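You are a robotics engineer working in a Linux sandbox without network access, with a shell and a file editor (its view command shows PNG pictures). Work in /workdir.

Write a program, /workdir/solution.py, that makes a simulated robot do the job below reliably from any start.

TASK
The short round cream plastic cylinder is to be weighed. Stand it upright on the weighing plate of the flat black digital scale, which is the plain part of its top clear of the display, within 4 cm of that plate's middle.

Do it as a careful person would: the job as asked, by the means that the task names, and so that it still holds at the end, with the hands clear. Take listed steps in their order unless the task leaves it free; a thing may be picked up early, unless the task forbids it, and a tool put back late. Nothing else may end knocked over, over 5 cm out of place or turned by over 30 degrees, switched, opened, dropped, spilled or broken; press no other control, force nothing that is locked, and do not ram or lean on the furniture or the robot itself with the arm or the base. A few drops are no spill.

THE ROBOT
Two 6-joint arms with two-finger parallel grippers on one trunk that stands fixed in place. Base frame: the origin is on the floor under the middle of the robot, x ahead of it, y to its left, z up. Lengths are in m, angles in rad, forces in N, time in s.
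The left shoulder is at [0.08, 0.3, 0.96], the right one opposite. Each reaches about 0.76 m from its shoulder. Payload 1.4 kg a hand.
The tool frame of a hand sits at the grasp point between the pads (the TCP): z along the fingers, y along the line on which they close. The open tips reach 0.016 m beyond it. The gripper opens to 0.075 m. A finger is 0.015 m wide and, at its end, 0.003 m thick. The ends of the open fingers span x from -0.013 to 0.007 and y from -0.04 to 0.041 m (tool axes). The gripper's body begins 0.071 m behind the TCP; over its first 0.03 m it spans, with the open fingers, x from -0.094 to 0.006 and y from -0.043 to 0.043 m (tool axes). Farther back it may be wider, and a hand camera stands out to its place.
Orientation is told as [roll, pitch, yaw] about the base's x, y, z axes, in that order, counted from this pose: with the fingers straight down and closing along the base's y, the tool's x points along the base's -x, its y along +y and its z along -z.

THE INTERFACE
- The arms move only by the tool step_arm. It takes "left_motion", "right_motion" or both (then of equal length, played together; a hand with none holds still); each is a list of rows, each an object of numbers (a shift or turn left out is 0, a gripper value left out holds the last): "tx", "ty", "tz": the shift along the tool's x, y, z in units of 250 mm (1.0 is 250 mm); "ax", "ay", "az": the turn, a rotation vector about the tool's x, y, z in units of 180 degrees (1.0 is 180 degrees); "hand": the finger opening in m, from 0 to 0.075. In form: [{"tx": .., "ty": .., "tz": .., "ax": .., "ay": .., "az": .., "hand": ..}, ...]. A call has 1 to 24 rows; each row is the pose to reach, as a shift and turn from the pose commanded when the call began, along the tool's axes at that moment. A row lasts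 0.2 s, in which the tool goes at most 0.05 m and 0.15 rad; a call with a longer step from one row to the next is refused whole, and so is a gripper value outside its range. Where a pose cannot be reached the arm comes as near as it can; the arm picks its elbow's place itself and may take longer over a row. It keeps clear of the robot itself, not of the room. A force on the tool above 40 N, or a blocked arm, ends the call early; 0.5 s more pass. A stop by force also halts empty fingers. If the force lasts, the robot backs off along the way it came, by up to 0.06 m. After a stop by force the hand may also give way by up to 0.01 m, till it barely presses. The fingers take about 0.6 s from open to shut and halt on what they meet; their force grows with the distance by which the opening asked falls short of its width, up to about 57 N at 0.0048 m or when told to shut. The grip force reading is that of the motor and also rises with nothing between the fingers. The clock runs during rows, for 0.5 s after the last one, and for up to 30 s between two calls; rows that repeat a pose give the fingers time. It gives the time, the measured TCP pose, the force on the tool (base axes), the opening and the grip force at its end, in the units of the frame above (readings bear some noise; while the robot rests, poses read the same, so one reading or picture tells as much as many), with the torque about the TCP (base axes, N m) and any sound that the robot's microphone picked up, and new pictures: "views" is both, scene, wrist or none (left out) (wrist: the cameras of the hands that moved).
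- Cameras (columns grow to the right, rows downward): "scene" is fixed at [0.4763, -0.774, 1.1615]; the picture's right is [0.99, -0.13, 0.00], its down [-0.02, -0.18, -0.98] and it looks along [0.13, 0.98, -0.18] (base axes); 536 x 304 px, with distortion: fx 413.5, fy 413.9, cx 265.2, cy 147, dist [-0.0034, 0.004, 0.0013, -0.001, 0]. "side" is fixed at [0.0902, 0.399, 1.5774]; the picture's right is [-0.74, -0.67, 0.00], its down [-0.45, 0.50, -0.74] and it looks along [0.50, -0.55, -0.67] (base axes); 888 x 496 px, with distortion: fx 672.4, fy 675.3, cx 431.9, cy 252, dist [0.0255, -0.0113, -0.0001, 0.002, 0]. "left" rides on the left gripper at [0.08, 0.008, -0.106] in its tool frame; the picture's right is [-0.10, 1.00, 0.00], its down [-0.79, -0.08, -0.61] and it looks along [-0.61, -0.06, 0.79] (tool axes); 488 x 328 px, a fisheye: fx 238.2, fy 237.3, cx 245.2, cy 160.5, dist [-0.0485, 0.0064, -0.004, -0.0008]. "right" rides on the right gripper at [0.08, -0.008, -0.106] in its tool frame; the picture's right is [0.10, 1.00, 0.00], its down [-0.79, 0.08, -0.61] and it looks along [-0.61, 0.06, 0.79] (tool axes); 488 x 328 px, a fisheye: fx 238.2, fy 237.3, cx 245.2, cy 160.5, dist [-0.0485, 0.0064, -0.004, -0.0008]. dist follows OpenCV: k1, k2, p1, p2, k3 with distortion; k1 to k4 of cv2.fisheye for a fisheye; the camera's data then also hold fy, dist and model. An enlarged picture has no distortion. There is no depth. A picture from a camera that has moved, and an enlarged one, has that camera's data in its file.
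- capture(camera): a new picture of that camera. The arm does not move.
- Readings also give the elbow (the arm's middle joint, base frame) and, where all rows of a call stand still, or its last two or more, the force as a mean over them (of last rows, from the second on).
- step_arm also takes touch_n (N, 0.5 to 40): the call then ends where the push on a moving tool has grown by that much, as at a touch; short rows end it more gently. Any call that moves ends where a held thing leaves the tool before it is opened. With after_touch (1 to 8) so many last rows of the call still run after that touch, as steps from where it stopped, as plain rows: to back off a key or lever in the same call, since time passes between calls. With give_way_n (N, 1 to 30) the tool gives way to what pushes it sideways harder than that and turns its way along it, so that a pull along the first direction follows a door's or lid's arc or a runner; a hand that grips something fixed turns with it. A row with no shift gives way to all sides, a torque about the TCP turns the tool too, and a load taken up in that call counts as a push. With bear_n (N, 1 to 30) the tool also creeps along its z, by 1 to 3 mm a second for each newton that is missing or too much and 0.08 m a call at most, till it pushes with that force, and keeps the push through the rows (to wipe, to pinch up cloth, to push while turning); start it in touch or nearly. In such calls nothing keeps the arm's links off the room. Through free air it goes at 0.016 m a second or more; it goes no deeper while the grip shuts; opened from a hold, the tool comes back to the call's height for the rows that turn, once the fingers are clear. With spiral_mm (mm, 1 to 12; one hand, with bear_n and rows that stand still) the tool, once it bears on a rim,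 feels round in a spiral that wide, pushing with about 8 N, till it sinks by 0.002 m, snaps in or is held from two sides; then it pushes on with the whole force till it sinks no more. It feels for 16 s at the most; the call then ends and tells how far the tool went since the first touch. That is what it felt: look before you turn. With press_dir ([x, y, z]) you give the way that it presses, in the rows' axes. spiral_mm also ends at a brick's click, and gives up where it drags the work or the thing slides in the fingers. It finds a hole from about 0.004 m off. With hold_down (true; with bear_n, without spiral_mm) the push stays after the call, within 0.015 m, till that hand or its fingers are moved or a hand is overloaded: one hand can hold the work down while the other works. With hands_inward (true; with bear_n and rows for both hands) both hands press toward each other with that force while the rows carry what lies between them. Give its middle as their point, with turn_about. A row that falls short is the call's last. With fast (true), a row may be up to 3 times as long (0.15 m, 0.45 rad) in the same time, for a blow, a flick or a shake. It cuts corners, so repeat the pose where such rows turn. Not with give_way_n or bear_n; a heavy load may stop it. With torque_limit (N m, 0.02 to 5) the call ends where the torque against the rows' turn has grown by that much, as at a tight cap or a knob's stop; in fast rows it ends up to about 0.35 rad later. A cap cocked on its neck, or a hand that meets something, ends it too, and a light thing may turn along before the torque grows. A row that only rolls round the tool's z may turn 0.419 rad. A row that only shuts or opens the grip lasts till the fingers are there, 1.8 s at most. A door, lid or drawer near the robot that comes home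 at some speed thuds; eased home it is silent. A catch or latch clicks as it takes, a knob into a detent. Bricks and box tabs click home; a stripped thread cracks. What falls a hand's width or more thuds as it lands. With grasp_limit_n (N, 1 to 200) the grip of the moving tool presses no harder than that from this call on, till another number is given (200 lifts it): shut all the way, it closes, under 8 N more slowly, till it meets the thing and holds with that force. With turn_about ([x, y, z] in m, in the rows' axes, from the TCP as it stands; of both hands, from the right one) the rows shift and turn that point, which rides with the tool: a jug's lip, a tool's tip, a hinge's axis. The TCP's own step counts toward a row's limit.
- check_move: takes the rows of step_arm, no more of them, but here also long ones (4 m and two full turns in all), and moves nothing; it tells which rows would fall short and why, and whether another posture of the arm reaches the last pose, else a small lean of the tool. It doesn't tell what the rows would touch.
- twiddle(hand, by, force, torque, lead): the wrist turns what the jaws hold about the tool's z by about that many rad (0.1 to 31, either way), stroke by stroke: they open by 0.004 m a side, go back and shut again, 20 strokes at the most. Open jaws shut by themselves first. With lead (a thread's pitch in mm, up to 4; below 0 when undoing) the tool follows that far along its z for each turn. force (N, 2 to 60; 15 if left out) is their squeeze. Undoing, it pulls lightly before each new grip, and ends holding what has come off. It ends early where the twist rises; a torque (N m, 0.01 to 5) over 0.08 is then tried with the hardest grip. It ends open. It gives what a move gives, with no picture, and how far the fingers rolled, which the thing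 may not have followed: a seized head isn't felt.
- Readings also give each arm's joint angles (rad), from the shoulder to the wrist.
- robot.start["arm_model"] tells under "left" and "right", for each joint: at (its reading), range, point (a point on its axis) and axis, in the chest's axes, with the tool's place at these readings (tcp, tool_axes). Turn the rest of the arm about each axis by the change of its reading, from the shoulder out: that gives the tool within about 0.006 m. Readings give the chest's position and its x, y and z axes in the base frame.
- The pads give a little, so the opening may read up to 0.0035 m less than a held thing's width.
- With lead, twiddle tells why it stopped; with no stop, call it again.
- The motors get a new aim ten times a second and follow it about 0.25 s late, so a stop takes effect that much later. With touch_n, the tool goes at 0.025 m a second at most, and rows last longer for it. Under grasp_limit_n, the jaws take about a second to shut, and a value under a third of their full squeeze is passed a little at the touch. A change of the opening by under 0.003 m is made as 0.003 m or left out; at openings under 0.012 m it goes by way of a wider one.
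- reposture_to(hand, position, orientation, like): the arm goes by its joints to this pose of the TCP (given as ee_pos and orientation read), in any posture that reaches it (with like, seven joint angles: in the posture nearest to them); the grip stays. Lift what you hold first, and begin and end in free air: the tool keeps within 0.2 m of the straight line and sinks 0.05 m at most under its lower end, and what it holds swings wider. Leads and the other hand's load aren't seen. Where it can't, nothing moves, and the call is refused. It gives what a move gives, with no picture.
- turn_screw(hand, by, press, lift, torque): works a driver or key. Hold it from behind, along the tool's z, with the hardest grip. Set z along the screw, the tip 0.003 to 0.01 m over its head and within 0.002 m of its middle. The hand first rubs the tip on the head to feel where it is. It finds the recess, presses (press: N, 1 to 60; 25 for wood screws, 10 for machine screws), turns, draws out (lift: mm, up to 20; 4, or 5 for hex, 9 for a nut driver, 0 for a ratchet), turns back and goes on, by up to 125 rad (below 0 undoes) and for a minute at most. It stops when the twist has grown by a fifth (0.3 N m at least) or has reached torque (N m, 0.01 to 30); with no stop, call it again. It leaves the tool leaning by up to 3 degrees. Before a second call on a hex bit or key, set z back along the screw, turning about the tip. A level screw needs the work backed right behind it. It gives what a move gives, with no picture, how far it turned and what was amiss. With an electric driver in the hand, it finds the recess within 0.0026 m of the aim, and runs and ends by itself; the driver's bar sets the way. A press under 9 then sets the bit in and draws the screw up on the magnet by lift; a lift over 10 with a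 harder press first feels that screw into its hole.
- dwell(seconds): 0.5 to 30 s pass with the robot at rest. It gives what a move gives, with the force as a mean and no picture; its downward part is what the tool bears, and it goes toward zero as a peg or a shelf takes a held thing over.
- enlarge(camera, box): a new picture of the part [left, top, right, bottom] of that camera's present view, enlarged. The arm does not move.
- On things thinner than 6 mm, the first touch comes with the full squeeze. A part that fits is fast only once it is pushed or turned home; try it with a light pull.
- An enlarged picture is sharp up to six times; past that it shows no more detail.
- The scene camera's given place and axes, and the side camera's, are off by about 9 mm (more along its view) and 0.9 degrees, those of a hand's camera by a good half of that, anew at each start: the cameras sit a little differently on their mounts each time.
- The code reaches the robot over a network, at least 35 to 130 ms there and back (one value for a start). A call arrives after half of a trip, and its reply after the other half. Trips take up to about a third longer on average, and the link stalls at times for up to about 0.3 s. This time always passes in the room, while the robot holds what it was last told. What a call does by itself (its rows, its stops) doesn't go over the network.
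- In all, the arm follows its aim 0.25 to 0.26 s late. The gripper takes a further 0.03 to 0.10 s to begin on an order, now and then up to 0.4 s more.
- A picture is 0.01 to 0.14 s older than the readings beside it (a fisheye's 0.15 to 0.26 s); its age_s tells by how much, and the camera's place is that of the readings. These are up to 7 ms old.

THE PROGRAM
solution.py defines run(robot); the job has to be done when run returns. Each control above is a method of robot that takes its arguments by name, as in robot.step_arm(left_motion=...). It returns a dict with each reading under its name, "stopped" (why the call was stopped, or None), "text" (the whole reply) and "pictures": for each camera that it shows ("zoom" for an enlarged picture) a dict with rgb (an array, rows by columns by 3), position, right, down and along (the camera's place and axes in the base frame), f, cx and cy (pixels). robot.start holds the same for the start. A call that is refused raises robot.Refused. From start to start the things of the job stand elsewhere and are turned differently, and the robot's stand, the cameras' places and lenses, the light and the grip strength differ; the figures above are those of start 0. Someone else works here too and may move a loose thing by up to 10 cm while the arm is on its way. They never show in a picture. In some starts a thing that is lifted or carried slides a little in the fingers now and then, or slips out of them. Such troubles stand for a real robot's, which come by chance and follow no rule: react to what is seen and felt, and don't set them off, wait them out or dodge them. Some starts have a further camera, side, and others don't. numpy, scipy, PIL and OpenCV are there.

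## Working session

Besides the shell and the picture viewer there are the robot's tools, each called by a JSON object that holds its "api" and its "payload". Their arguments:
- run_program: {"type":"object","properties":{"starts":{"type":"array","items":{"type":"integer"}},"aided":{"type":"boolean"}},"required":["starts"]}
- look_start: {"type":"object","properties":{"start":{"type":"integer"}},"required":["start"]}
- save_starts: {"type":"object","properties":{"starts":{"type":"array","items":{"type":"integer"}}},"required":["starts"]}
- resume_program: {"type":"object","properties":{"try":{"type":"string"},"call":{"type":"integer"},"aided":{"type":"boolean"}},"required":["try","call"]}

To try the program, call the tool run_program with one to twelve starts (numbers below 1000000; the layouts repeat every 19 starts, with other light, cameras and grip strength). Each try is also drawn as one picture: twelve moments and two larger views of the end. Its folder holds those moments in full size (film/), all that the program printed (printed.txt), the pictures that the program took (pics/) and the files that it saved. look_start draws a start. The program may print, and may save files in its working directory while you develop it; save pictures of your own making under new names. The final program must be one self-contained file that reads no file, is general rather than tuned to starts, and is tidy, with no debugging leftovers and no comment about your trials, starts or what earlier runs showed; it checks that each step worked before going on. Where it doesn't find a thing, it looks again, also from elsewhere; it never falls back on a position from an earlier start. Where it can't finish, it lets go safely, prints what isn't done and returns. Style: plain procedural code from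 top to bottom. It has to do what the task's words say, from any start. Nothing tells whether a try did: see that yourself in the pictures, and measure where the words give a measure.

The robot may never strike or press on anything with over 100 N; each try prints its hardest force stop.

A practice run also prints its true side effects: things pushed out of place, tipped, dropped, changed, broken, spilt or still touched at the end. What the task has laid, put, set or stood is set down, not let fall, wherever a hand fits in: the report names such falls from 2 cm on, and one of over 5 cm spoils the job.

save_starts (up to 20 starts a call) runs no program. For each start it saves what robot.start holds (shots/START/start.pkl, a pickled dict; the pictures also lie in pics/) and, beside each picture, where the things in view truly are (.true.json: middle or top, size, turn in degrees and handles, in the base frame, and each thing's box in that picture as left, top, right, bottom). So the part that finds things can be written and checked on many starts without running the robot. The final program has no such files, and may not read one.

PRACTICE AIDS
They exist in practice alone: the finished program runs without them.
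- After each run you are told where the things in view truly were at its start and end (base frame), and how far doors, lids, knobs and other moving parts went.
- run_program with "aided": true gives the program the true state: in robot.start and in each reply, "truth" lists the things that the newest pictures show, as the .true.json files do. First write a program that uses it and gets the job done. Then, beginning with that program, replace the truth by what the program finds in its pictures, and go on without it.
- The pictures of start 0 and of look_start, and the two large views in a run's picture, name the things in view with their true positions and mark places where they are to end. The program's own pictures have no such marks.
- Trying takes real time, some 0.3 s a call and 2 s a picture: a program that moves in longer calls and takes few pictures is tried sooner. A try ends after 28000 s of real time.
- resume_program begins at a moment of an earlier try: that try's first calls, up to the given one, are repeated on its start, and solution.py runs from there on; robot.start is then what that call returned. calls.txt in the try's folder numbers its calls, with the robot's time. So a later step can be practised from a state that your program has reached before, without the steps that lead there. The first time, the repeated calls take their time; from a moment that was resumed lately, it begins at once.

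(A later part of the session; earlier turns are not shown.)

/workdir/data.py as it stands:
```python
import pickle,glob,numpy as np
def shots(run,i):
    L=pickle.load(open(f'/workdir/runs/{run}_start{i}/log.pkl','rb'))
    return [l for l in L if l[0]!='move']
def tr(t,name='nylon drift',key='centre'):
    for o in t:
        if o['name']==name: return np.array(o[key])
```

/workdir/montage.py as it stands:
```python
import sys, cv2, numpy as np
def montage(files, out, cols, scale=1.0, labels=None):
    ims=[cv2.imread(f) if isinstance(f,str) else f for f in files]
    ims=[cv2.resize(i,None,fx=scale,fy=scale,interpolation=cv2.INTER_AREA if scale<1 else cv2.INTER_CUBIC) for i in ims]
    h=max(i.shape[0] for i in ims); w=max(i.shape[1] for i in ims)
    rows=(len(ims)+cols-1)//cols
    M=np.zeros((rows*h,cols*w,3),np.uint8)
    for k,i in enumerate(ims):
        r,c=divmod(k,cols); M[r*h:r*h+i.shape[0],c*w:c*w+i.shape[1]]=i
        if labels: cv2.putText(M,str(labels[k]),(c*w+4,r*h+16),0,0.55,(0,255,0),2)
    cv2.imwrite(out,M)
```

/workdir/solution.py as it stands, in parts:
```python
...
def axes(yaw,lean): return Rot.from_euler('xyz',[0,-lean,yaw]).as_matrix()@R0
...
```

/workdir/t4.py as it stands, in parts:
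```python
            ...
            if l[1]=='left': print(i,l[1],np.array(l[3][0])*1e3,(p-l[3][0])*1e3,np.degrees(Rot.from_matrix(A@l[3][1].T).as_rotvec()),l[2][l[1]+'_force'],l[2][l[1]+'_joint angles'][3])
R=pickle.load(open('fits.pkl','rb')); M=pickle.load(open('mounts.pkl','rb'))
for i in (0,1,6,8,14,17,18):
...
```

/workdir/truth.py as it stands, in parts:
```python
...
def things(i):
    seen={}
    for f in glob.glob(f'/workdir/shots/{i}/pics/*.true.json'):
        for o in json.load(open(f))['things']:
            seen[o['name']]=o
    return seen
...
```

```bash
cd /workdir; cat > part1.py <<'E'
"""Stand the cream cylinder upright on the middle of the scale's weighing plate.

The hand cameras find the cylinder by its outline and the scale by its display and lettering.
A hand is never quite where it is read, so every approach ends with a look from close by and
all places are taken relative to the fingers. Lengths are in m, angles in rad.
"""
import cv2
import numpy as np
from scipy.ndimage import gaussian_filter1d
from scipy.optimize import least_squares
from scipy.spatial.transform import Rotation

UP = np.array([0.0, 0.0, 1.0])
BENCH_Z = 0.86  # working height; it only bounds the search, true heights are measured

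# The cylinder: a body with a slightly wider head.
HEIGHT, HEAD_RADIUS, BODY_RADIUS, CHAMFER = 0.034, 0.022, 0.0187, 0.001

# The scale, in its own axes: origin in the middle of the display, y toward the plate.
SCALE_HEIGHT = 0.018
SCALE_BODY = np.array([[-0.085, -0.024], [0.085, 0.196]])
PLATE_MIDDLE = np.array([0.0, 0.104, 0.0])
DISPLAY_HALF = np.array([0.031, 0.0125])
LETTERING_Y, LETTERING_HALF = 0.177, np.array([0.021, 0.0035])

# A finger's edges as its hand's camera sees them, in tool axes, with the hand open.
OPEN = 0.075
FINGER_Z = [-0.034, -0.024, -0.014, -0.004, 0.006, 0.013]
FINGER_PAD_X = [-0.0429, -0.0364, -0.0302, -0.0249, -0.0174, -0.0111]
FINGER_BACK_Y = [0.0516, 0.0473, 0.0432, 0.0415, 0.0400, 0.0375]
FINGER_BACK_X = 0.0065


# ---------------------------------------------------------------- geometry

def unit(v):
    return v / np.linalg.norm(v, axis=-1, keepdims=True)


def grid(*ticks):
    """All combinations of the given ticks, one to a row."""
    return np.stack(np.meshgrid(*ticks, indexing="ij"), -1).reshape(-1, len(ticks))


def tilt_to(axis):
    """The shortest turn that takes the vertical to this axis."""
    return Rotation.align_vectors([axis], [UP])[0].as_matrix()


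def turn_z(angle):
    return Rotation.from_euler("z", angle).as_matrix()


def project(view, points):
    """Pixels of base-frame points, in a fisheye picture or an enlarged one."""
    local = (points - view["eye"]) @ view["axes"].T
    across, depth = local[..., :2], local[..., 2:]
    if view["dist"] is None:
        return view["centre"] + view["focal"] * across / np.maximum(depth, 1e-3)
    radius = np.linalg.norm(across, axis=-1, keepdims=True) + 1e-12
    angle = np.minimum(np.arctan2(radius, depth), 1.5)
    bent = angle * np.polyval([*view["dist"][::-1], 1], angle ** 2)
    return view["centre"] + view["focal"] * across * bent / radius


def rays(view, pixels):
    """Base-frame directions of pixels in a fisheye picture."""
    across = (pixels - view["centre"]) / view["focal"]
    bent = np.linalg.norm(across, axis=-1, keepdims=True) + 1e-12
    angle = bent
    for _ in range(8):
        angle = np.minimum(bent / np.polyval([*view["dist"][::-1], 1], angle ** 2), 1.5)
    return np.concatenate([across / bent * np.sin(angle), np.cos(angle)], -1) @ view["axes"]


def pixel_size(view, point):
    """What one pixel spans at this point."""
    step = unit(np.cross(point - view["eye"], UP)) * 1e-3
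    return 1e-3 / (np.linalg.norm(project(view, point + step) - project(view, point)) + 1e-6)


def in_picture(view, points):
    pixels = project(view, points)
    return np.all((pixels > 1) & (pixels < np.array(view["rgb"].shape[1::-1]) - 2), -1)


# ---------------------------------------------------------------- fitting shapes to pictures

def sample(view, image, points):
    """The values of a one-channel image where the given points appear."""
    pixels = project(view, points).reshape(-1, 2).astype(np.float32)
    rows = np.resize(pixels, (len(pixels) // 1000 + 1, 1000, 2))
    values = cv2.remap(image, rows, None, cv2.INTER_LINEAR, borderMode=cv2.BORDER_REPLICATE)
    return values.ravel()[:len(pixels)].reshape(points.shape[:-1])


def paleness(view, blur):
    """High for white, cream and pale grey, low for dark or strongly coloured things."""
    rgb = cv2.GaussianBlur(view["rgb"].astype(np.float32), (0, 0), blur)
    return rgb.min(2) - 0.6 * np.ptp(rgb, axis=2)


def sight_normals(view, points, tangents, outward):
    """Outward directions across edges, square to the lines of sight."""
    normals = unit(np.cross(tangents, points - view["eye"]))
    return normals * np.sign(np.sum(normals * outward, -1, keepdims=True))


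def snap(view, edges_of, guess, spread, widths, tolerance):
    """Fit a pale shape to the picture.

    edges_of(parameters) gives points on its edges with their tangents and outward directions.
    Returns the parameters and, for each point, whether a clear edge lies there.
    """
    fit = np.array(guess, float)
    pixel = pixel_size(view, fit[:3])
    for width in widths:
        width = max(width, 2.5 * pixel)
        image = paleness(view, max(0.6, 0.12 * width / pixel))
        points, tangents, outward = edges_of(fit)
        normals = sight_normals(view, points, tangents, outward)
        offsets = np.linspace(-width, width, 41)
        profiles = sample(view, image, points[:, None] + offsets[:, None] * normals[:, None])
        fall = -gaussian_filter1d(profiles, 2.5, order=1, mode="nearest")
        best = np.argmax(fall * np.exp(-0.5 * (offsets / width) ** 2), 1)
        clear = (20 * fall[np.arange(len(best)), best] > 15) & in_picture(view, points)
        found = points + offsets[best, None] * normals
        planes = sight_normals(view, found, tangents, normals)

        def gaps(parameters):
            return np.sum((edges_of(parameters)[0] - found) * planes, 1)

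        def misfit(parameters):
            edges = gaps(parameters)[clear] / (0.15 * width)
            return np.r_[np.sign(edges) * np.sqrt(np.log1p(edges ** 2)), (parameters - guess) / spread]

        fit = least_squares(misfit, fit, x_scale=spread, max_nfev=12).x
    return fit, clear & (np.abs(gaps(fit)) < max(tolerance, 0.8 * pixel))


# ---------------------------------------------------------------- the cylinder

def cylinder_edges(eye, centres, axis):
    """The outline of cylinders with these centres: foot, top and flanks."""
    sight = eye - centres
    rise = sight @ axis
    flat = sight - rise[:, None] * axis
    near = unit(flat)
    graze = np.arccos(np.minimum(HEAD_RADIUS / np.linalg.norm(flat, axis=1), 0.95))[:, None]
    arc = np.linspace(-0.9, 0.9, 14)
    near_arc, far_arc = arc * graze, np.pi + arc * (np.pi - graze)
    angles = np.concatenate([np.where(rise[:, None] > -HEIGHT / 2, near_arc, far_arc),
                             np.where(rise[:, None] > HEIGHT / 2, far_arc, near_arc),
                             np.tile([-1, 1], 7) * graze], 1)[..., None]
    radii = np.repeat([BODY_RADIUS - CHAMFER, HEAD_RADIUS - CHAMFER, BODY_RADIUS, HEAD_RADIUS], [14, 14, 8, 6])
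    heights = np.r_[np.zeros(14), np.full(14, HEIGHT),
                    np.repeat([0.003, 0.007, 0.011, 0.015, 0.026, 0.0285, 0.031], 2)] - HEIGHT / 2
    spokes = np.cos(angles) * near[:, None] + np.sin(angles) * np.cross(axis, near)[:, None]
    outward = radii[:, None] * spokes + heights[:, None] * axis
    tangents = np.cross(axis, spokes)
    tangents[:, 28:] = axis
    return centres[:, None] + outward, tangents, outward


def outline_contrast(view, image, centres, axis, gap):
    """How much paler the picture is just inside each outline than just outside, up to 1."""
    points, tangents, outward = cylinder_edges(view["eye"], centres, axis)
    across = gap * sight_normals(view, points, tangents, outward)
    inside, outside = sample(view, image, points - across), sample(view, image, points + across)
    step = (inside - outside) / (np.abs(np.median(inside, 1, keepdims=True)) + 25)
    return np.mean(step / (np.abs(step) + 0.25), 1)


def fit_cylinder(view, centre, axis, doubt=0.1):
    """Centre and axis of a cylinder near this guess, and the share of its outline that shows."""
    sight = centre - view["eye"]
    side = unit(np.cross(sight, axis))
    basis = np.array([side, np.cross(unit(sight), side), sight / 0.05])
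    for step in (0.002, 0.001):
        image = paleness(view, max(0.7, 0.6 * step / pixel_size(view, centre)))
        trials = centre + step * grid(*[np.arange(-4, 5)] * 3) @ basis
        centre = trials[np.argmax(outline_contrast(view, image, trials, axis, 1.5 * step))]
    frame = tilt_to(axis)

    def axis_of(fit):
        return frame @ Rotation.from_rotvec([fit[3], fit[4], 0]).apply(UP)

    def edges_of(fit):
        return [part[0] for part in cylinder_edges(view["eye"], fit[None, :3], axis_of(fit))]

    spread = np.array([0.03, 0.03, 0.03, doubt, doubt])
    fit, shown = snap(view, edges_of, np.r_[centre, 0, 0], spread, (0.004, 0.0025, 0.0015, 0.0015), 0.0006)
    return fit[:3], axis_of(fit), shown.mean()


def cylinder_guesses(view, count=5):
    """The places near working height that look most like a standing cylinder, best first."""
    image = paleness(view, 1.2)
    pixels = grid(np.arange(4, image.shape[1] - 4, 3), np.arange(4, image.shape[0] - 4, 3))
    sights = rays(view, pixels[image[pixels[:, 1], pixels[:, 0]] > 40])
    ranges = 0.1 * 1.15 ** np.arange(14)
    centres = view["eye"] + (sights[:, None] * ranges[:, None]).reshape(-1, 3)
    allowed = 0.03 + 0.09 * np.tile(ranges, len(sights))
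    centres = centres[np.abs(centres[:, 2] - BENCH_Z - HEIGHT / 2) < allowed]
    if len(centres) == 0:
        return []
    scores = outline_contrast(view, image, centres, UP, 0.004)
    sights = unit(centres - view["eye"])
    guesses = []
    while len(guesses) < count and scores.max() > 0.3:
        best = np.argmax(scores)
        guesses.append(centres[best])
        apart = 0.03 / np.linalg.norm(centres[best] - view["eye"])
        scores[np.linalg.norm(sights - sights[best], axis=1) < apart] = -1
    return guesses


# ---------------------------------------------------------------- the scale

def rectangle_edges(middle_y, half, counts):
    """Points round a rectangle on the scale's face, with tangents and outward directions."""
    points, outward = [], []
    for axis, count in enumerate(counts):
        for sign in (-1, 1):
            for along in np.linspace(-0.8, 0.8, count + 2)[1:-1]:
                normal = sign * np.eye(3)[axis]
                points.append((normal + along * np.eye(3)[1 - axis]) * [*half, 0] + [0, middle_y, 0])
                outward.append(normal)
    return np.array(points), np.cross(UP, outward), np.array(outward)


def pale_patches(view, up, height):
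    """Pale patches on the plane through this height: middle, long direction, length, width, fill."""
    frame, cell = tilt_to(up), 0.0015
    ticks = np.arange(-0.6, 0.6, cell)
    origin = view["eye"] - (view["eye"][2] - height) * up
    points = origin + np.c_[grid(ticks, ticks), np.zeros(len(ticks) ** 2)] @ frame.T
    top = (sample(view, paleness(view, 0.6), points) * in_picture(view, points)).reshape(len(ticks), -1)
    top = cv2.morphologyEx(top, cv2.MORPH_CLOSE, np.ones((3, 3)))
    patches = []
    for level in (45, 65, 90, 120, 160):
        for contour in cv2.findContours(np.uint8(top > level), cv2.RETR_EXTERNAL, cv2.CHAIN_APPROX_SIMPLE)[0]:
            corners = cv2.boxPoints(cv2.minAreaRect(contour))[:, ::-1] * cell + ticks[0]
            sides = sorted([corners[1] - corners[0], corners[2] - corners[1]], key=np.linalg.norm)
            width, length = np.linalg.norm(sides, axis=1)
            if 0.015 < length < 0.12 and width > 0:
                patches.append({"middle": origin + frame @ np.r_[corners.mean(0), 0],
                                "along": frame @ np.r_[sides[1] / length, 0],
                                "length": length + cell, "width": width + cell,
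                                "fill": cv2.contourArea(contour) * cell ** 2 / (length * width)})
    return patches


def fit_scale(view, origin, frame, lettering=None, doubt=0.07):
    """Fit the display, and the lettering if its middle is given. Returns origin, axes, share shown."""
    parts = [rectangle_edges(0, DISPLAY_HALF, (5, 9))]
    spread = np.array([0.04, 0.04, 0.04, doubt, doubt, 0.15])

    def axes_of(fit):
        return frame @ Rotation.from_rotvec(fit[3:]).as_matrix()

    def edges_of(fit):
        points, tangents, outward = (np.concatenate(part) @ axes_of(fit).T for part in zip(*parts))
        return fit[:3] + points, tangents, outward

    fit, shown = snap(view, edges_of, np.r_[origin, 0, 0, 0], spread, (0.005, 0.003, 0.002), 0.0008)
    if lettering is not None:
        corners = np.c_[grid([-1, 1], [-1, 1]) * DISPLAY_HALF, np.zeros(4)]
        marks = np.vstack([corners, [0, LETTERING_Y, 0]])
        seen = unit(np.vstack([fit[:3] + corners @ axes_of(fit).T, lettering]) - view["eye"])

        def misfit(parameters):
            sights = parameters[:3] + marks @ axes_of(parameters).T - view["eye"]
            gaps = np.cross(seen, sights) / np.array([0.0006] * 4 + [0.0012])[:, None]
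            return np.r_[gaps.ravel(), (parameters - np.r_[origin, 0, 0, 0]) / spread]

        result = least_squares(misfit, fit, x_scale=spread)
        return result.x[:3], axes_of(result.x), shown.mean(), 2 * result.cost
    return fit[:3], axes_of(fit), shown.mean(), 0


def scale_guesses(view, up, height):
    patches = pale_patches(view, up, height)
    found = []
    for display in patches:
        size = np.sqrt(display["length"] * display["width"] / np.prod(2 * DISPLAY_HALF))
        if not (0.6 < size < 1.6 and 1.5 < display["length"] / display["width"] < 4.2 and display["fill"] > 0.7):
            continue
        for sign in (-1, 1):
            across = sign * display["along"]
            frame = np.c_[across, np.cross(up, across), up]
            origin = view["eye"] + (display["middle"] - view["eye"]) / size
            for mark in patches:
                offset = (mark["middle"] - display["middle"]) @ frame / size
                if (np.linalg.norm(offset - [0, LETTERING_Y, 0]) < 0.06 and abs(mark["along"] @ across) > 0.85
                        and 0.025 < mark["length"] / size < 0.06 and mark["width"] / size < 0.018):
                    found.append((origin, frame, mark["middle"]))
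    return found


# ---------------------------------------------------------------- the camera's seat on its hand

def edge_strength(rgb):
    light = np.log(cv2.GaussianBlur(rgb.astype(np.float32), (0, 0), 1) + 10)
    slope = np.hypot(cv2.Sobel(light, -1, 1, 0), cv2.Sobel(light, -1, 0, 1))
    return np.minimum(np.linalg.norm(slope, axis=2), 2)


def camera_offset(view, tcp, axes, strength):
    """How far the camera sits from its given place, in tool axes, told by the open fingers' edges."""
    z = np.linspace(FINGER_Z[0], FINGER_Z[-1], 16)
    pad = np.c_[np.interp(z, FINGER_Z, FINGER_PAD_X), np.full(16, OPEN / 2), z]
    back = np.c_[np.full(16, FINGER_BACK_X), np.interp(z, FINGER_Z, FINGER_BACK_Y), z]
    edges = np.vstack([pad, back, pad * [1, -1, 1], back * [1, -1, 1]])
    ridges = strength - cv2.GaussianBlur(strength, (0, 0), 5)
    offset = np.zeros(3)
    for step, count, blur in ((0.0015, 11, 1.2), (0.0004, 5, 0.7)):
        trials = offset + step * grid(*[np.arange(-count, count + 1)] * 3)
        values = sample(view, cv2.GaussianBlur(ridges, (0, 0), blur), tcp + (edges - trials[:, None]) @ axes.T)
        offset = trials[np.argmax(np.minimum(values, 0.3).mean(1))]
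    return offset
E
cat > off.py <<'E'
from part1 import *
import pickle
from data import shots,tr
from montage import montage
np.set_printoptions(precision=1,suppress=True,linewidth=200,floatmode='fixed')
def mkview(p,shift=0):
    u,_,v=np.linalg.svd(np.array([p['right'],p['down'],p['along']],float))
    return dict(rgb=p['rgb'],eye=np.array(p['position'])+shift,axes=u@v,focal=np.array([p['f'],p.get('fy',p['f'])]),centre=np.array([p['cx'],p['cy']]),dist=p['dist'] if p.get('model')=='fisheye' else None)
def pose(r,h): return np.array(r[h+'_ee_pos']), Rotation.from_euler('xyz',r[h+'_orientation']).as_matrix()@np.diag([-1.,1,-1])
def dots(v,P,im=None,col=(0,0,255)):
    im=v['rgb'][...,::-1].copy() if im is None else im
    for q in project(v,P): cv2.circle(im,(int(round(q[0]*8)),int(round(q[1]*8))),8,col,-1,cv2.LINE_AA,3)
    return im
E
cat > t5.py <<'E'
from off import *
import time
M=pickle.load(open('mounts.pkl','rb'))
for i in (0,1,4,6,8,14,17,18):
    S=shots('004',i)
    for h in ('left','right'):
        L=[l for l in S if l[1]==h and 'zoom' not in l[0]]; s=''
        for n in (1,2,3):
            t=time.time(); o=camera_offset(mkview(L[0][3]),*pose(L[0][2],h),np.mean([edge_strength(l[3]['rgb']) for l in L[:n]],0)); s+=f'{(o-M[i,h][:3])*1e3}'
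        print(i,h,s,'%.2f'%(time.time()-t))
E
python3 t5.py
cat > t6.py <<'E'
from off import *
import time
M=pickle.load(open('mounts.pkl','rb'))
for i in (0,1,4,6,8,14,17,18):
    S=shots('004',i)[2:]
    for a,z in zip(S[::2],S[1::2]):
        tcp,A=pose(a[2],a[1]); sh=A@M[i,a[1]][:3]; v=mkview(a[3],sh); T=tr(a[4]); t=time.time()
        F=[fit_cylinder(v,g,UP) for g in cylinder_guesses(v)]; t=time.time()-t
        good=[(k,f) for k,f in enumerate(F) if np.linalg.norm(f[0]-T)<.05]; bad=[f[2] for f in F if np.linalg.norm(f[0]-T)>=.05]
        s=f'{i} {a[0]} {a[1][0]} bad {max(bad+[0]):.2f} '
        if good:
            k,f=good[0]; s+=f'#{k} {f[2]:.2f} {(f[0]-T)*1e3} {np.degrees(f[1][:2])}'
            vz=mkview(z[3],sh)
            if in_picture(vz,f[0]): g=fit_cylinder(vz,f[0],UP); s+=f' zoom {g[2]:.2f} {(g[0]-T)*1e3} {np.degrees(g[1][:2])}'
        if i in(0,4,14,18) or not good or good[0][1][2]<max(bad+[.7]): print(s,'%.1f'%t)
E
python3 t6.py
```

```text
0 left [-0.5 -0.2  0.1][-0.5 -0.2  0.5][-0.8 -0.2  0.7] 0.10
0 right [-0.4  1.1  0.5][ 0.4  0.7 -0.3][-0.8  1.1  3.2] 0.10
1 left [ 1.1 -0.1 -3.4][ 0.3 -0.1  2.4][-0.1 -0.1  2.8] 0.10
1 right [0.1 0.5 0.4][ 0.5  0.1 -1.5][0.5 0.1 0.9] 0.10
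4 left [-0.6 -0.0  0.2][-0.6 -0.4  0.2][-0.6 -0.0  0.2] 0.10
4 right [ 0.5  0.7 -2.3][0.1 0.7 1.1][0.2 0.7 1.3] 0.10
6 left [ 0.2 -0.9 -0.9][-0.1 -0.9  0.1][-0.1 -0.9 -0.3] 0.10
6 right [ 0.4 -0.2  0.5][ 0.4 -0.2  1.6][ 0.4 -0.2  2.4] 0.10
8 left [-1.1 -0.2 -3.0][-2.2 -0.2  1.9][-2.2 -0.2  1.9] 0.10
8 right [-0.1  1.0  0.5][-0.1  0.3  1.2][-0.5  0.7  2.4] 0.10
14 left [ 0.9  1.0 -2.2][-0.3  0.9  0.1][ 0.1  0.9 -1.1] 0.10
14 right [-0.9  0.2  2.7][-0.1 -0.2  0.3][-0.1 -0.2  2.2] 0.10
17 left [ 0.7  0.6 -0.0][0.3 0.6 1.6][-0.1  0.2  1.6] 0.11
17 right [0.8 0.5 1.5][1.1 0.1 0.2][ 0.7 -0.2  1.7] 0.10
18 left [-0.6  2.5  1.3][-0.6  2.5  1.3][-0.7  2.5  1.1] 0.10
18 right [ 0.7 -0.2 -1.2][ 1.4 -0.6 -1.5][-0.1 -0.2  1.9] 0.10
0 survey l bad 0.74 #0 0.98 [  2.1 -10.3   8.8] [-1.9  1.8] 1.3
0 survey r bad 0.93 #0 0.95 [-12.7  -9.2  -8.3] [ 2.7 -1.6] zoom 0.93 [-10.4  -7.4 -11.6] [4.2 0.7] 1.2
0 a r bad 0.76 #0 0.95 [ -8.5  -9.8 -10.5] [4.1 0.5] zoom 0.90 [ -6.9  -8.9 -11.6] [5.0 1.0] 1.5
0 b r bad 0.81 #0 0.98 [-2.7 -8.0 -6.1] [ 4.0 -0.1] zoom 0.90 [-1.9 -7.4 -7.4] [4.9 1.1] 1.7
0 c r bad 0.67 #0 1.00 [-0.7 -6.8 -5.2] [3.6 0.7] zoom 0.95 [-1.0 -6.4 -6.0] [4.5 0.9] 1.7
0 a l bad 0.62 #0 1.00 [ -0.2 -10.6   7.1] [-1.0  1.3] zoom 0.93 [  0.5 -10.5   7.4] [-0.2  1.3] 1.3
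0 b l bad 0.71 #0 0.98 [ 0.4 -8.3  6.8] [-0.8  1.8] zoom 0.95 [ 0.7 -8.2  7.0] [-0.3  1.2] 1.5
0 c l bad 0.83 #0 0.98 [ 1.8 -8.7  9.3] [-0.9  1.8] zoom 0.98 [ 1.0 -7.5  7.0] [-0.6  1.6] 1.6
0 s1 l bad 0.64 #0 0.93 [ 2.0 -5.0 10.1] [-1.4  0.7] 1.1
0 s2 l bad 0.67 #0 0.81 [ 2.1 -4.1  7.3] [-2.2  1.2] zoom 0.57 [ 0.5 -1.1  7.8] [-1.5  0.7] 1.3
4 survey l bad 0.64 #0 1.00 [-3.4 -9.6 -1.6] [-4.3 -1.2] zoom 0.90 [-4.0 -5.5 -0.7] [-3.3 -2.0] 1.1
4 survey r bad 0.62 #0 0.98 [19.1 11.8 23.1] [-6.2  0.1] zoom 0.93 [20.8 13.1 21.6] [-6.6 -0.3] 1.2
4 a r bad 0.64 #0 0.95 [13.8  8.8 16.9] [-5.8  0.4] zoom 0.93 [15.4 10.2 17.1] [-5.7  0.4] 1.4
4 b r bad 0.67 #0 0.95 [11.2 40.3 16.5] [-6.1 -0.2] zoom 0.19 [ 5.7 36.5 18.0] [0.7 6.3] 1.7
4 c r bad 0.69 #0 0.88 [12.8  9.7 12.3] [-6.0 -1.8] zoom 0.52 [12.9  9.7 12.5] [-4.3 -2.6] 1.6
4 a l bad 0.64 #0 0.98 [ -0.1 -12.9   8.6] [-4.5 -1.6] zoom 0.95 [ -0.2 -11.7  11.9] [-3.7 -1.1] 1.2
4 b l bad 0.62 #0 0.95 [ -1.3 -12.7  10.5] [-4.6 -1.2] zoom 0.95 [ -1.3 -12.1  12.2] [-4.5 -0.4] 1.3
4 c l bad 0.76 #0 0.86 [ -1.1 -13.6  11.9] [-4.7 -0.8] zoom 0.76 [ -2.0 -11.7  13.4] [-4.4 -0.9] 1.5
4 s1 l bad 0.67 #0 0.98 [-1.5  0.6 -5.5] [-3.5 -2.4] 1.0
4 s2 l bad 0.64 #0 0.88 [-3.2 -4.6 -5.8] [-4.5 -0.6] zoom 0.88 [-4.2 -1.7 -3.7] [-4.4 -1.6] 1.2
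8 survey l bad 0.69  1.1
8 s2 l bad 0.71  1.3
14 survey l bad 0.67 #0 0.98 [ -6.4   1.5 -18.4] [ 3.1 -0.4] 1.2
14 survey r bad 0.81 #0 0.95 [ 2.8  6.2 -1.6] [ 5.0 -0.5] zoom 0.95 [ 4.0  6.9 -3.3] [ 5.4 -0.3] 1.1
14 a r bad 0.67 #0 0.95 [ 1.2  1.5 -2.3] [ 4.0 -0.3] zoom 0.98 [ 2.0  3.0 -2.4] [ 4.3 -0.4] 1.5
14 b r bad 0.79 #0 0.98 [ 2.7  0.4 -0.3] [ 4.0 -0.4] zoom 1.00 [ 3.0  1.0 -1.4] [ 3.5 -0.8] 1.5
14 c r bad 0.69 #0 1.00 [ 2.9 -1.2 -1.3] [ 3.8 -1.3] zoom 0.98 [ 3.3 -0.5 -1.6] [ 2.7 -0.9] 2.0
14 a l bad 0.81 #0 0.98 [  6.1   7.5 -15.1] [ 4.1 -2.4] zoom 0.98 [  7.1   7.5 -14.6] [ 4.5 -2.0] 1.2
14 b l bad 0.79 #1 1.00 [  9.1   6.3 -12.6] [ 4.4 -1.6] zoom 0.98 [  9.1   6.8 -10.7] [ 4.5 -1.6] 1.6
14 c l bad 0.81 #0 0.95 [ 10.4   6.4 -10.8] [ 4.4 -1.8] zoom 0.95 [10.3  6.2 -9.1] [ 4.7 -1.7] 1.8
14 s1 l bad 0.64 #0 0.95 [  4.4   9.2 -12.4] [ 3.7 -1.1] 1.1
14 s2 l bad 0.76 #0 0.67 [-5.8 22.4 -4.4] [ 1.8 -7.4] zoom 0.76 [  2.8   4.3 -10.7] [ 5.4 -0.4] 1.3
17 s2 l bad 0.71 #0 0.64 [19.2 -6.2 26.0] [-6.3  0.8] zoom 0.90 [21.9 -6.9 31.8] [-6.6  0.9] 1.3
18 survey l bad 0.69 #0 1.00 [-13.5 -13.4  -8.6] [-1.4 -2.6] 1.4
18 survey r bad 0.71 #0 1.00 [12.9 12.1 16.3] [-0.7 -1.6] zoom 0.98 [14.4 13.6 15.9] [-1.1 -2.2] 1.1
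18 a r bad 0.71 #0 1.00 [ 8.4 11.1 11.9] [-3.0 -2.5] zoom 0.98 [ 8.7 11.8 13.2] [-1.8 -2.5] 1.3
18 b r bad 0.76 #0 1.00 [ 9.1  9.1 14.2] [-1.9 -2.3] zoom 0.95 [ 8.7  9.5 13.8] [-2.8 -2.9] 1.2
18 c r bad 0.71 #0 0.98 [ 7.8  8.1 13.2] [-3.2 -2.3] zoom 1.00 [ 7.8  8.2 13.9] [-2.8 -2.8] 1.5
18 a l bad 0.76 #3 0.74 [ 4.7 -4.7  4.1] [-0.7 -3.6] zoom 0.79 [ 5.9 -5.3  3.9] [-1.5 -3.2] 1.7
18 b l bad 0.76 #1 0.31 [-21.2  14.4  31.8] [ 6.9 -1.0] zoom 0.38 [-40.2  27.8  33.2] [3.4 5.2] 1.7
18 c l bad 0.76 #0 0.55 [-20.2  20.0  17.8] [ 0.1 -8.5] zoom 0.52 [-19.7  12.4  16.2] [2.6 0.2] 1.9
18 s1 l bad 0.67 #2 0.81 [ -9.3   4.4 -11.0] [-1.6 -3.2] zoom 0.43 [ -8.6   3.1 -11.6] [-0.4 -2.6] 1.3
18 s2 l bad 0.60  1.7
```

```bash
cd /workdir; ls; cat part1.py
```

```text
__pycache__
calib0.py
cam.py
data.py
fit.py
fits.pkl
montage.py
mounts.pkl
off.py
part1.py
pics
runs
shots
solution.py
start0
t1.py
t2.py
t3.py
t4.py
t5.py
t6.py
truth.py
v
"""Stand the cream cylinder upright on the middle of the scale's weighing plate.

The hand cameras find the cylinder by its outline and the scale by its display and lettering.
A hand is never quite where it is read, so every approach ends with a look from close by and
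all places are taken relative to the fingers. Lengths are in m, angles in rad.
"""
import cv2
import numpy as np
from scipy.ndimage import gaussian_filter1d
from scipy.optimize import least_squares
from scipy.spatial.transform import Rotation

UP = np.array([0.0, 0.0, 1.0])
BENCH_Z = 0.86  # working height; it only bounds the search, true heights are measured

# The cylinder: a body with a slightly wider head.
HEIGHT, HEAD_RADIUS, BODY_RADIUS, CHAMFER = 0.034, 0.022, 0.0187, 0.001

# The scale, in its own axes: origin in the middle of the display, y toward the plate.
SCALE_HEIGHT = 0.018
SCALE_BODY = np.array([[-0.085, -0.024], [0.085, 0.196]])
PLATE_MIDDLE = np.array([0.0, 0.104, 0.0])
DISPLAY_HALF = np.array([0.031, 0.0125])
LETTERING_Y, LETTERING_HALF = 0.177, np.array([0.021, 0.0035])

# A finger's edges as its hand's camera sees them, in tool axes, with the hand open.
OPEN = 0.075
FINGER_Z = [-0.034, -0.024, -0.014, -0.004, 0.006, 0.013]
FINGER_PAD_X = [-0.0429, -0.0364, -0.0302, -0.0249, -0.0174, -0.0111]
FINGER_BACK_Y = [0.0516, 0.0473, 0.0432, 0.0415, 0.0400, 0.0375]
FINGER_BACK_X = 0.0065


# ---------------------------------------------------------------- geometry

def unit(v):
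    return v / np.linalg.norm(v, axis=-1, keepdims=True)


def grid(*ticks):
    """All combinations of the given ticks, one to a row."""
    return np.stack(np.meshgrid(*ticks, indexing="ij"), -1).reshape(-1, len(ticks))


def tilt_to(axis):
    """The shortest turn that takes the vertical to this axis."""
    return Rotation.align_vectors([axis], [UP])[0].as_matrix()


def turn_z(angle):
    return Rotation.from_euler("z", angle).as_matrix()


def project(view, points):
    """Pixels of base-frame points, in a fisheye picture or an enlarged one."""
    local = (points - view["eye"]) @ view["axes"].T
    across, depth = local[..., :2], local[..., 2:]
    if view["dist"] is None:
        return view["centre"] + view["focal"] * across / np.maximum(depth, 1e-3)
    radius = np.linalg.norm(across, axis=-1, keepdims=True) + 1e-12
    angle = np.minimum(np.arctan2(radius, depth), 1.5)
    bent = angle * np.polyval([*view["dist"][::-1], 1], angle ** 2)
    return view["centre"] + view["focal"] * across * bent / radius


def rays(view, pixels):
    """Base-frame directions of pixels in a fisheye picture."""
    across = (pixels - view["centre"]) / view["focal"]
    bent = np.linalg.norm(across, axis=-1, keepdims=True) + 1e-12
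    angle = bent
    for _ in range(8):
        angle = np.minimum(bent / np.polyval([*view["dist"][::-1], 1], angle ** 2), 1.5)
    return np.concatenate([across / bent * np.sin(angle), np.cos(angle)], -1) @ view["axes"]


def pixel_size(view, point):
    """What one pixel spans at this point."""
    step = unit(np.cross(point - view["eye"], UP)) * 1e-3
    return 1e-3 / (np.linalg.norm(project(view, point + step) - project(view, point)) + 1e-6)


def in_picture(view, points):
    pixels = project(view, points)
    return np.all((pixels > 1) & (pixels < np.array(view["rgb"].shape[1::-1]) - 2), -1)


# ---------------------------------------------------------------- fitting shapes to pictures

def sample(view, image, points):
    """The values of a one-channel image where the given points appear."""
    pixels = project(view, points).reshape(-1, 2).astype(np.float32)
    rows = np.resize(pixels, (len(pixels) // 1000 + 1, 1000, 2))
    values = cv2.remap(image, rows, None, cv2.INTER_LINEAR, borderMode=cv2.BORDER_REPLICATE)
    return values.ravel()[:len(pixels)].reshape(points.shape[:-1])


def paleness(view, blur):
    """High for white, cream and pale grey, low for dark or strongly coloured things."""
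    rgb = cv2.GaussianBlur(view["rgb"].astype(np.float32), (0, 0), blur)
    return rgb.min(2) - 0.6 * np.ptp(rgb, axis=2)


def sight_normals(view, points, tangents, outward):
    """Outward directions across edges, square to the lines of sight."""
    normals = unit(np.cross(tangents, points - view["eye"]))
    return normals * np.sign(np.sum(normals * outward, -1, keepdims=True))


def snap(view, edges_of, guess, spread, widths, tolerance):
    """Fit a pale shape to the picture.

    edges_of(parameters) gives points on its edges with their tangents and outward directions.
    Returns the parameters and, for each point, whether a clear edge lies there.
    """
    fit = np.array(guess, float)
    pixel = pixel_size(view, fit[:3])
    for width in widths:
        width = max(width, 2.5 * pixel)
        image = paleness(view, max(0.6, 0.12 * width / pixel))
        points, tangents, outward = edges_of(fit)
        normals = sight_normals(view, points, tangents, outward)
        offsets = np.linspace(-width, width, 41)
        profiles = sample(view, image, points[:, None] + offsets[:, None] * normals[:, None])
        fall = -gaussian_filter1d(profiles, 2.5, order=1, mode="nearest")
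        best = np.argmax(fall * np.exp(-0.5 * (offsets / width) ** 2), 1)
        clear = (20 * fall[np.arange(len(best)), best] > 15) & in_picture(view, points)
        found = points + offsets[best, None] * normals
        planes = sight_normals(view, found, tangents, normals)

        def gaps(parameters):
            return np.sum((edges_of(parameters)[0] - found) * planes, 1)

        def misfit(parameters):
            edges = gaps(parameters)[clear] / (0.15 * width)
            return np.r_[np.sign(edges) * np.sqrt(np.log1p(edges ** 2)), (parameters - guess) / spread]

        fit = least_squares(misfit, fit, x_scale=spread, max_nfev=12).x
    return fit, clear & (np.abs(gaps(fit)) < max(tolerance, 0.8 * pixel))


# ---------------------------------------------------------------- the cylinder

def cylinder_edges(eye, centres, axis):
    """The outline of cylinders with these centres: foot, top and flanks."""
    sight = eye - centres
    rise = sight @ axis
    flat = sight - rise[:, None] * axis
    near = unit(flat)
    graze = np.arccos(np.minimum(HEAD_RADIUS / np.linalg.norm(flat, axis=1), 0.95))[:, None]
    arc = np.linspace(-0.9, 0.9, 14)
    near_arc, far_arc = arc * graze, np.pi + arc * (np.pi - graze)
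    angles = np.concatenate([np.where(rise[:, None] > -HEIGHT / 2, near_arc, far_arc),
                             np.where(rise[:, None] > HEIGHT / 2, far_arc, near_arc),
                             np.tile([-1, 1], 7) * graze], 1)[..., None]
    radii = np.repeat([BODY_RADIUS - CHAMFER, HEAD_RADIUS - CHAMFER, BODY_RADIUS, HEAD_RADIUS], [14, 14, 8, 6])
    heights = np.r_[np.zeros(14), np.full(14, HEIGHT),
                    np.repeat([0.003, 0.007, 0.011, 0.015, 0.026, 0.0285, 0.031], 2)] - HEIGHT / 2
    spokes = np.cos(angles) * near[:, None] + np.sin(angles) * np.cross(axis, near)[:, None]
    outward = radii[:, None] * spokes + heights[:, None] * axis
    tangents = np.cross(axis, spokes)
    tangents[:, 28:] = axis
    return centres[:, None] + outward, tangents, outward


def outline_contrast(view, image, centres, axis, gap):
    """How much paler the picture is just inside each outline than just outside, up to 1."""
    points, tangents, outward = cylinder_edges(view["eye"], centres, axis)
    across = gap * sight_normals(view, points, tangents, outward)
    inside, outside = sample(view, image, points - across), sample(view, image, points + across)
    step = (inside - outside) / (np.abs(np.median(inside, 1, keepdims=True)) + 25)
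    return np.mean(step / (np.abs(step) + 0.25), 1)


def fit_cylinder(view, centre, axis, doubt=0.1):
    """Centre and axis of a cylinder near this guess, and the share of its outline that shows."""
    sight = centre - view["eye"]
    side = unit(np.cross(sight, axis))
    basis = np.array([side, np.cross(unit(sight), side), sight / 0.05])
    for step in (0.002, 0.001):
        image = paleness(view, max(0.7, 0.6 * step / pixel_size(view, centre)))
        trials = centre + step * grid(*[np.arange(-4, 5)] * 3) @ basis
        centre = trials[np.argmax(outline_contrast(view, image, trials, axis, 1.5 * step))]
    frame = tilt_to(axis)

    def axis_of(fit):
        return frame @ Rotation.from_rotvec([fit[3], fit[4], 0]).apply(UP)

    def edges_of(fit):
        return [part[0] for part in cylinder_edges(view["eye"], fit[None, :3], axis_of(fit))]

    spread = np.array([0.03, 0.03, 0.03, doubt, doubt])
    fit, shown = snap(view, edges_of, np.r_[centre, 0, 0], spread, (0.004, 0.0025, 0.0015, 0.0015), 0.0006)
    return fit[:3], axis_of(fit), shown.mean()


def cylinder_guesses(view, count=5):
    """The places near working height that look most like a standing cylinder, best first."""
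    image = paleness(view, 1.2)
    pixels = grid(np.arange(4, image.shape[1] - 4, 3), np.arange(4, image.shape[0] - 4, 3))
    sights = rays(view, pixels[image[pixels[:, 1], pixels[:, 0]] > 40])
    ranges = 0.1 * 1.15 ** np.arange(14)
    centres = view["eye"] + (sights[:, None] * ranges[:, None]).reshape(-1, 3)
    allowed = 0.03 + 0.09 * np.tile(ranges, len(sights))
    centres = centres[np.abs(centres[:, 2] - BENCH_Z - HEIGHT / 2) < allowed]
    if len(centres) == 0:
        return []
    scores = outline_contrast(view, image, centres, UP, 0.004)
    sights = unit(centres - view["eye"])
    guesses = []
    while len(guesses) < count and scores.max() > 0.3:
        best = np.argmax(scores)
        guesses.append(centres[best])
        apart = 0.03 / np.linalg.norm(centres[best] - view["eye"])
        scores[np.linalg.norm(sights - sights[best], axis=1) < apart] = -1
    return guesses


# ---------------------------------------------------------------- the scale

def rectangle_edges(middle_y, half, counts):
    """Points round a rectangle on the scale's face, with tangents and outward directions."""
    points, outward = [], []
    for axis, count in enumerate(counts):
        for sign in (-1, 1):
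            for along in np.linspace(-0.8, 0.8, count + 2)[1:-1]:
                normal = sign * np.eye(3)[axis]
                points.append((normal + along * np.eye(3)[1 - axis]) * [*half, 0] + [0, middle_y, 0])
                outward.append(normal)
    return np.array(points), np.cross(UP, outward), np.array(outward)


def pale_patches(view, up, height):
    """Pale patches on the plane through this height: middle, long direction, length, width, fill."""
    frame, cell = tilt_to(up), 0.0015
    ticks = np.arange(-0.6, 0.6, cell)
    origin = view["eye"] - (view["eye"][2] - height) * up
    points = origin + np.c_[grid(ticks, ticks), np.zeros(len(ticks) ** 2)] @ frame.T
    top = (sample(view, paleness(view, 0.6), points) * in_picture(view, points)).reshape(len(ticks), -1)
    top = cv2.morphologyEx(top, cv2.MORPH_CLOSE, np.ones((3, 3)))
    patches = []
    for level in (45, 65, 90, 120, 160):
        for contour in cv2.findContours(np.uint8(top > level), cv2.RETR_EXTERNAL, cv2.CHAIN_APPROX_SIMPLE)[0]:
            corners = cv2.boxPoints(cv2.minAreaRect(contour))[:, ::-1] * cell + ticks[0]
            sides = sorted([corners[1] - corners[0], corners[2] - corners[1]], key=np.linalg.norm)
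            width, length = np.linalg.norm(sides, axis=1)
            if 0.015 < length < 0.12 and width > 0:
                patches.append({"middle": origin + frame @ np.r_[corners.mean(0), 0],
                                "along": frame @ np.r_[sides[1] / length, 0],
                                "length": length + cell, "width": width + cell,
                                "fill": cv2.contourArea(contour) * cell ** 2 / (length * width)})
    return patches


def fit_scale(view, origin, frame, lettering=None, doubt=0.07):
    """Fit the display, and the lettering if its middle is given. Returns origin, axes, share shown."""
    parts = [rectangle_edges(0, DISPLAY_HALF, (5, 9))]
    spread = np.array([0.04, 0.04, 0.04, doubt, doubt, 0.15])

    def axes_of(fit):
        return frame @ Rotation.from_rotvec(fit[3:]).as_matrix()

    def edges_of(fit):
        points, tangents, outward = (np.concatenate(part) @ axes_of(fit).T for part in zip(*parts))
        return fit[:3] + points, tangents, outward

    fit, shown = snap(view, edges_of, np.r_[origin, 0, 0, 0], spread, (0.005, 0.003, 0.002), 0.0008)
    if lettering is not None:
        corners = np.c_[grid([-1, 1], [-1, 1]) * DISPLAY_HALF, np.zeros(4)]
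        marks = np.vstack([corners, [0, LETTERING_Y, 0]])
        seen = unit(np.vstack([fit[:3] + corners @ axes_of(fit).T, lettering]) - view["eye"])

        def misfit(parameters):
            sights = parameters[:3] + marks @ axes_of(parameters).T - view["eye"]
            gaps = np.cross(seen, sights) / np.array([0.0006] * 4 + [0.0012])[:, None]
            return np.r_[gaps.ravel(), (parameters - np.r_[origin, 0, 0, 0]) / spread]

        result = least_squares(misfit, fit, x_scale=spread)
        return result.x[:3], axes_of(result.x), shown.mean(), 2 * result.cost
    return fit[:3], axes_of(fit), shown.mean(), 0


def scale_guesses(view, up, height):
    patches = pale_patches(view, up, height)
    found = []
    for display in patches:
        size = np.sqrt(display["length"] * display["width"] / np.prod(2 * DISPLAY_HALF))
        if not (0.6 < size < 1.6 and 1.5 < display["length"] / display["width"] < 4.2 and display["fill"] > 0.7):
            continue
        for sign in (-1, 1):
            across = sign * display["along"]
            frame = np.c_[across, np.cross(up, across), up]
            origin = view["eye"] + (display["middle"] - view["eye"]) / size
            for mark in patches:
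                offset = (mark["middle"] - display["middle"]) @ frame / size
                if (np.linalg.norm(offset - [0, LETTERING_Y, 0]) < 0.06 and abs(mark["along"] @ across) > 0.85
                        and 0.025 < mark["length"] / size < 0.06 and mark["width"] / size < 0.018):
                    found.append((origin, frame, mark["middle"]))
    return found


# ---------------------------------------------------------------- the camera's seat on its hand

def edge_strength(rgb):
    light = np.log(cv2.GaussianBlur(rgb.astype(np.float32), (0, 0), 1) + 10)
    slope = np.hypot(cv2.Sobel(light, -1, 1, 0), cv2.Sobel(light, -1, 0, 1))
    return np.minimum(np.linalg.norm(slope, axis=2), 2)


def camera_offset(view, tcp, axes, strength):
    """How far the camera sits from its given place, in tool axes, told by the open fingers' edges."""
    z = np.linspace(FINGER_Z[0], FINGER_Z[-1], 16)
    pad = np.c_[np.interp(z, FINGER_Z, FINGER_PAD_X), np.full(16, OPEN / 2), z]
    back = np.c_[np.full(16, FINGER_BACK_X), np.interp(z, FINGER_Z, FINGER_BACK_Y), z]
    edges = np.vstack([pad, back, pad * [1, -1, 1], back * [1, -1, 1]])
    ridges = strength - cv2.GaussianBlur(strength, (0, 0), 5)
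    offset = np.zeros(3)
    for step, count, blur in ((0.0015, 11, 1.2), (0.0004, 5, 0.7)):
        trials = offset + step * grid(*[np.arange(-count, count + 1)] * 3)
        values = sample(view, cv2.GaussianBlur(ridges, (0, 0), blur), tcp + (edges - trials[:, None]) @ axes.T)
        offset = trials[np.argmax(np.minimum(values, 0.3).mean(1))]
    return offset
```

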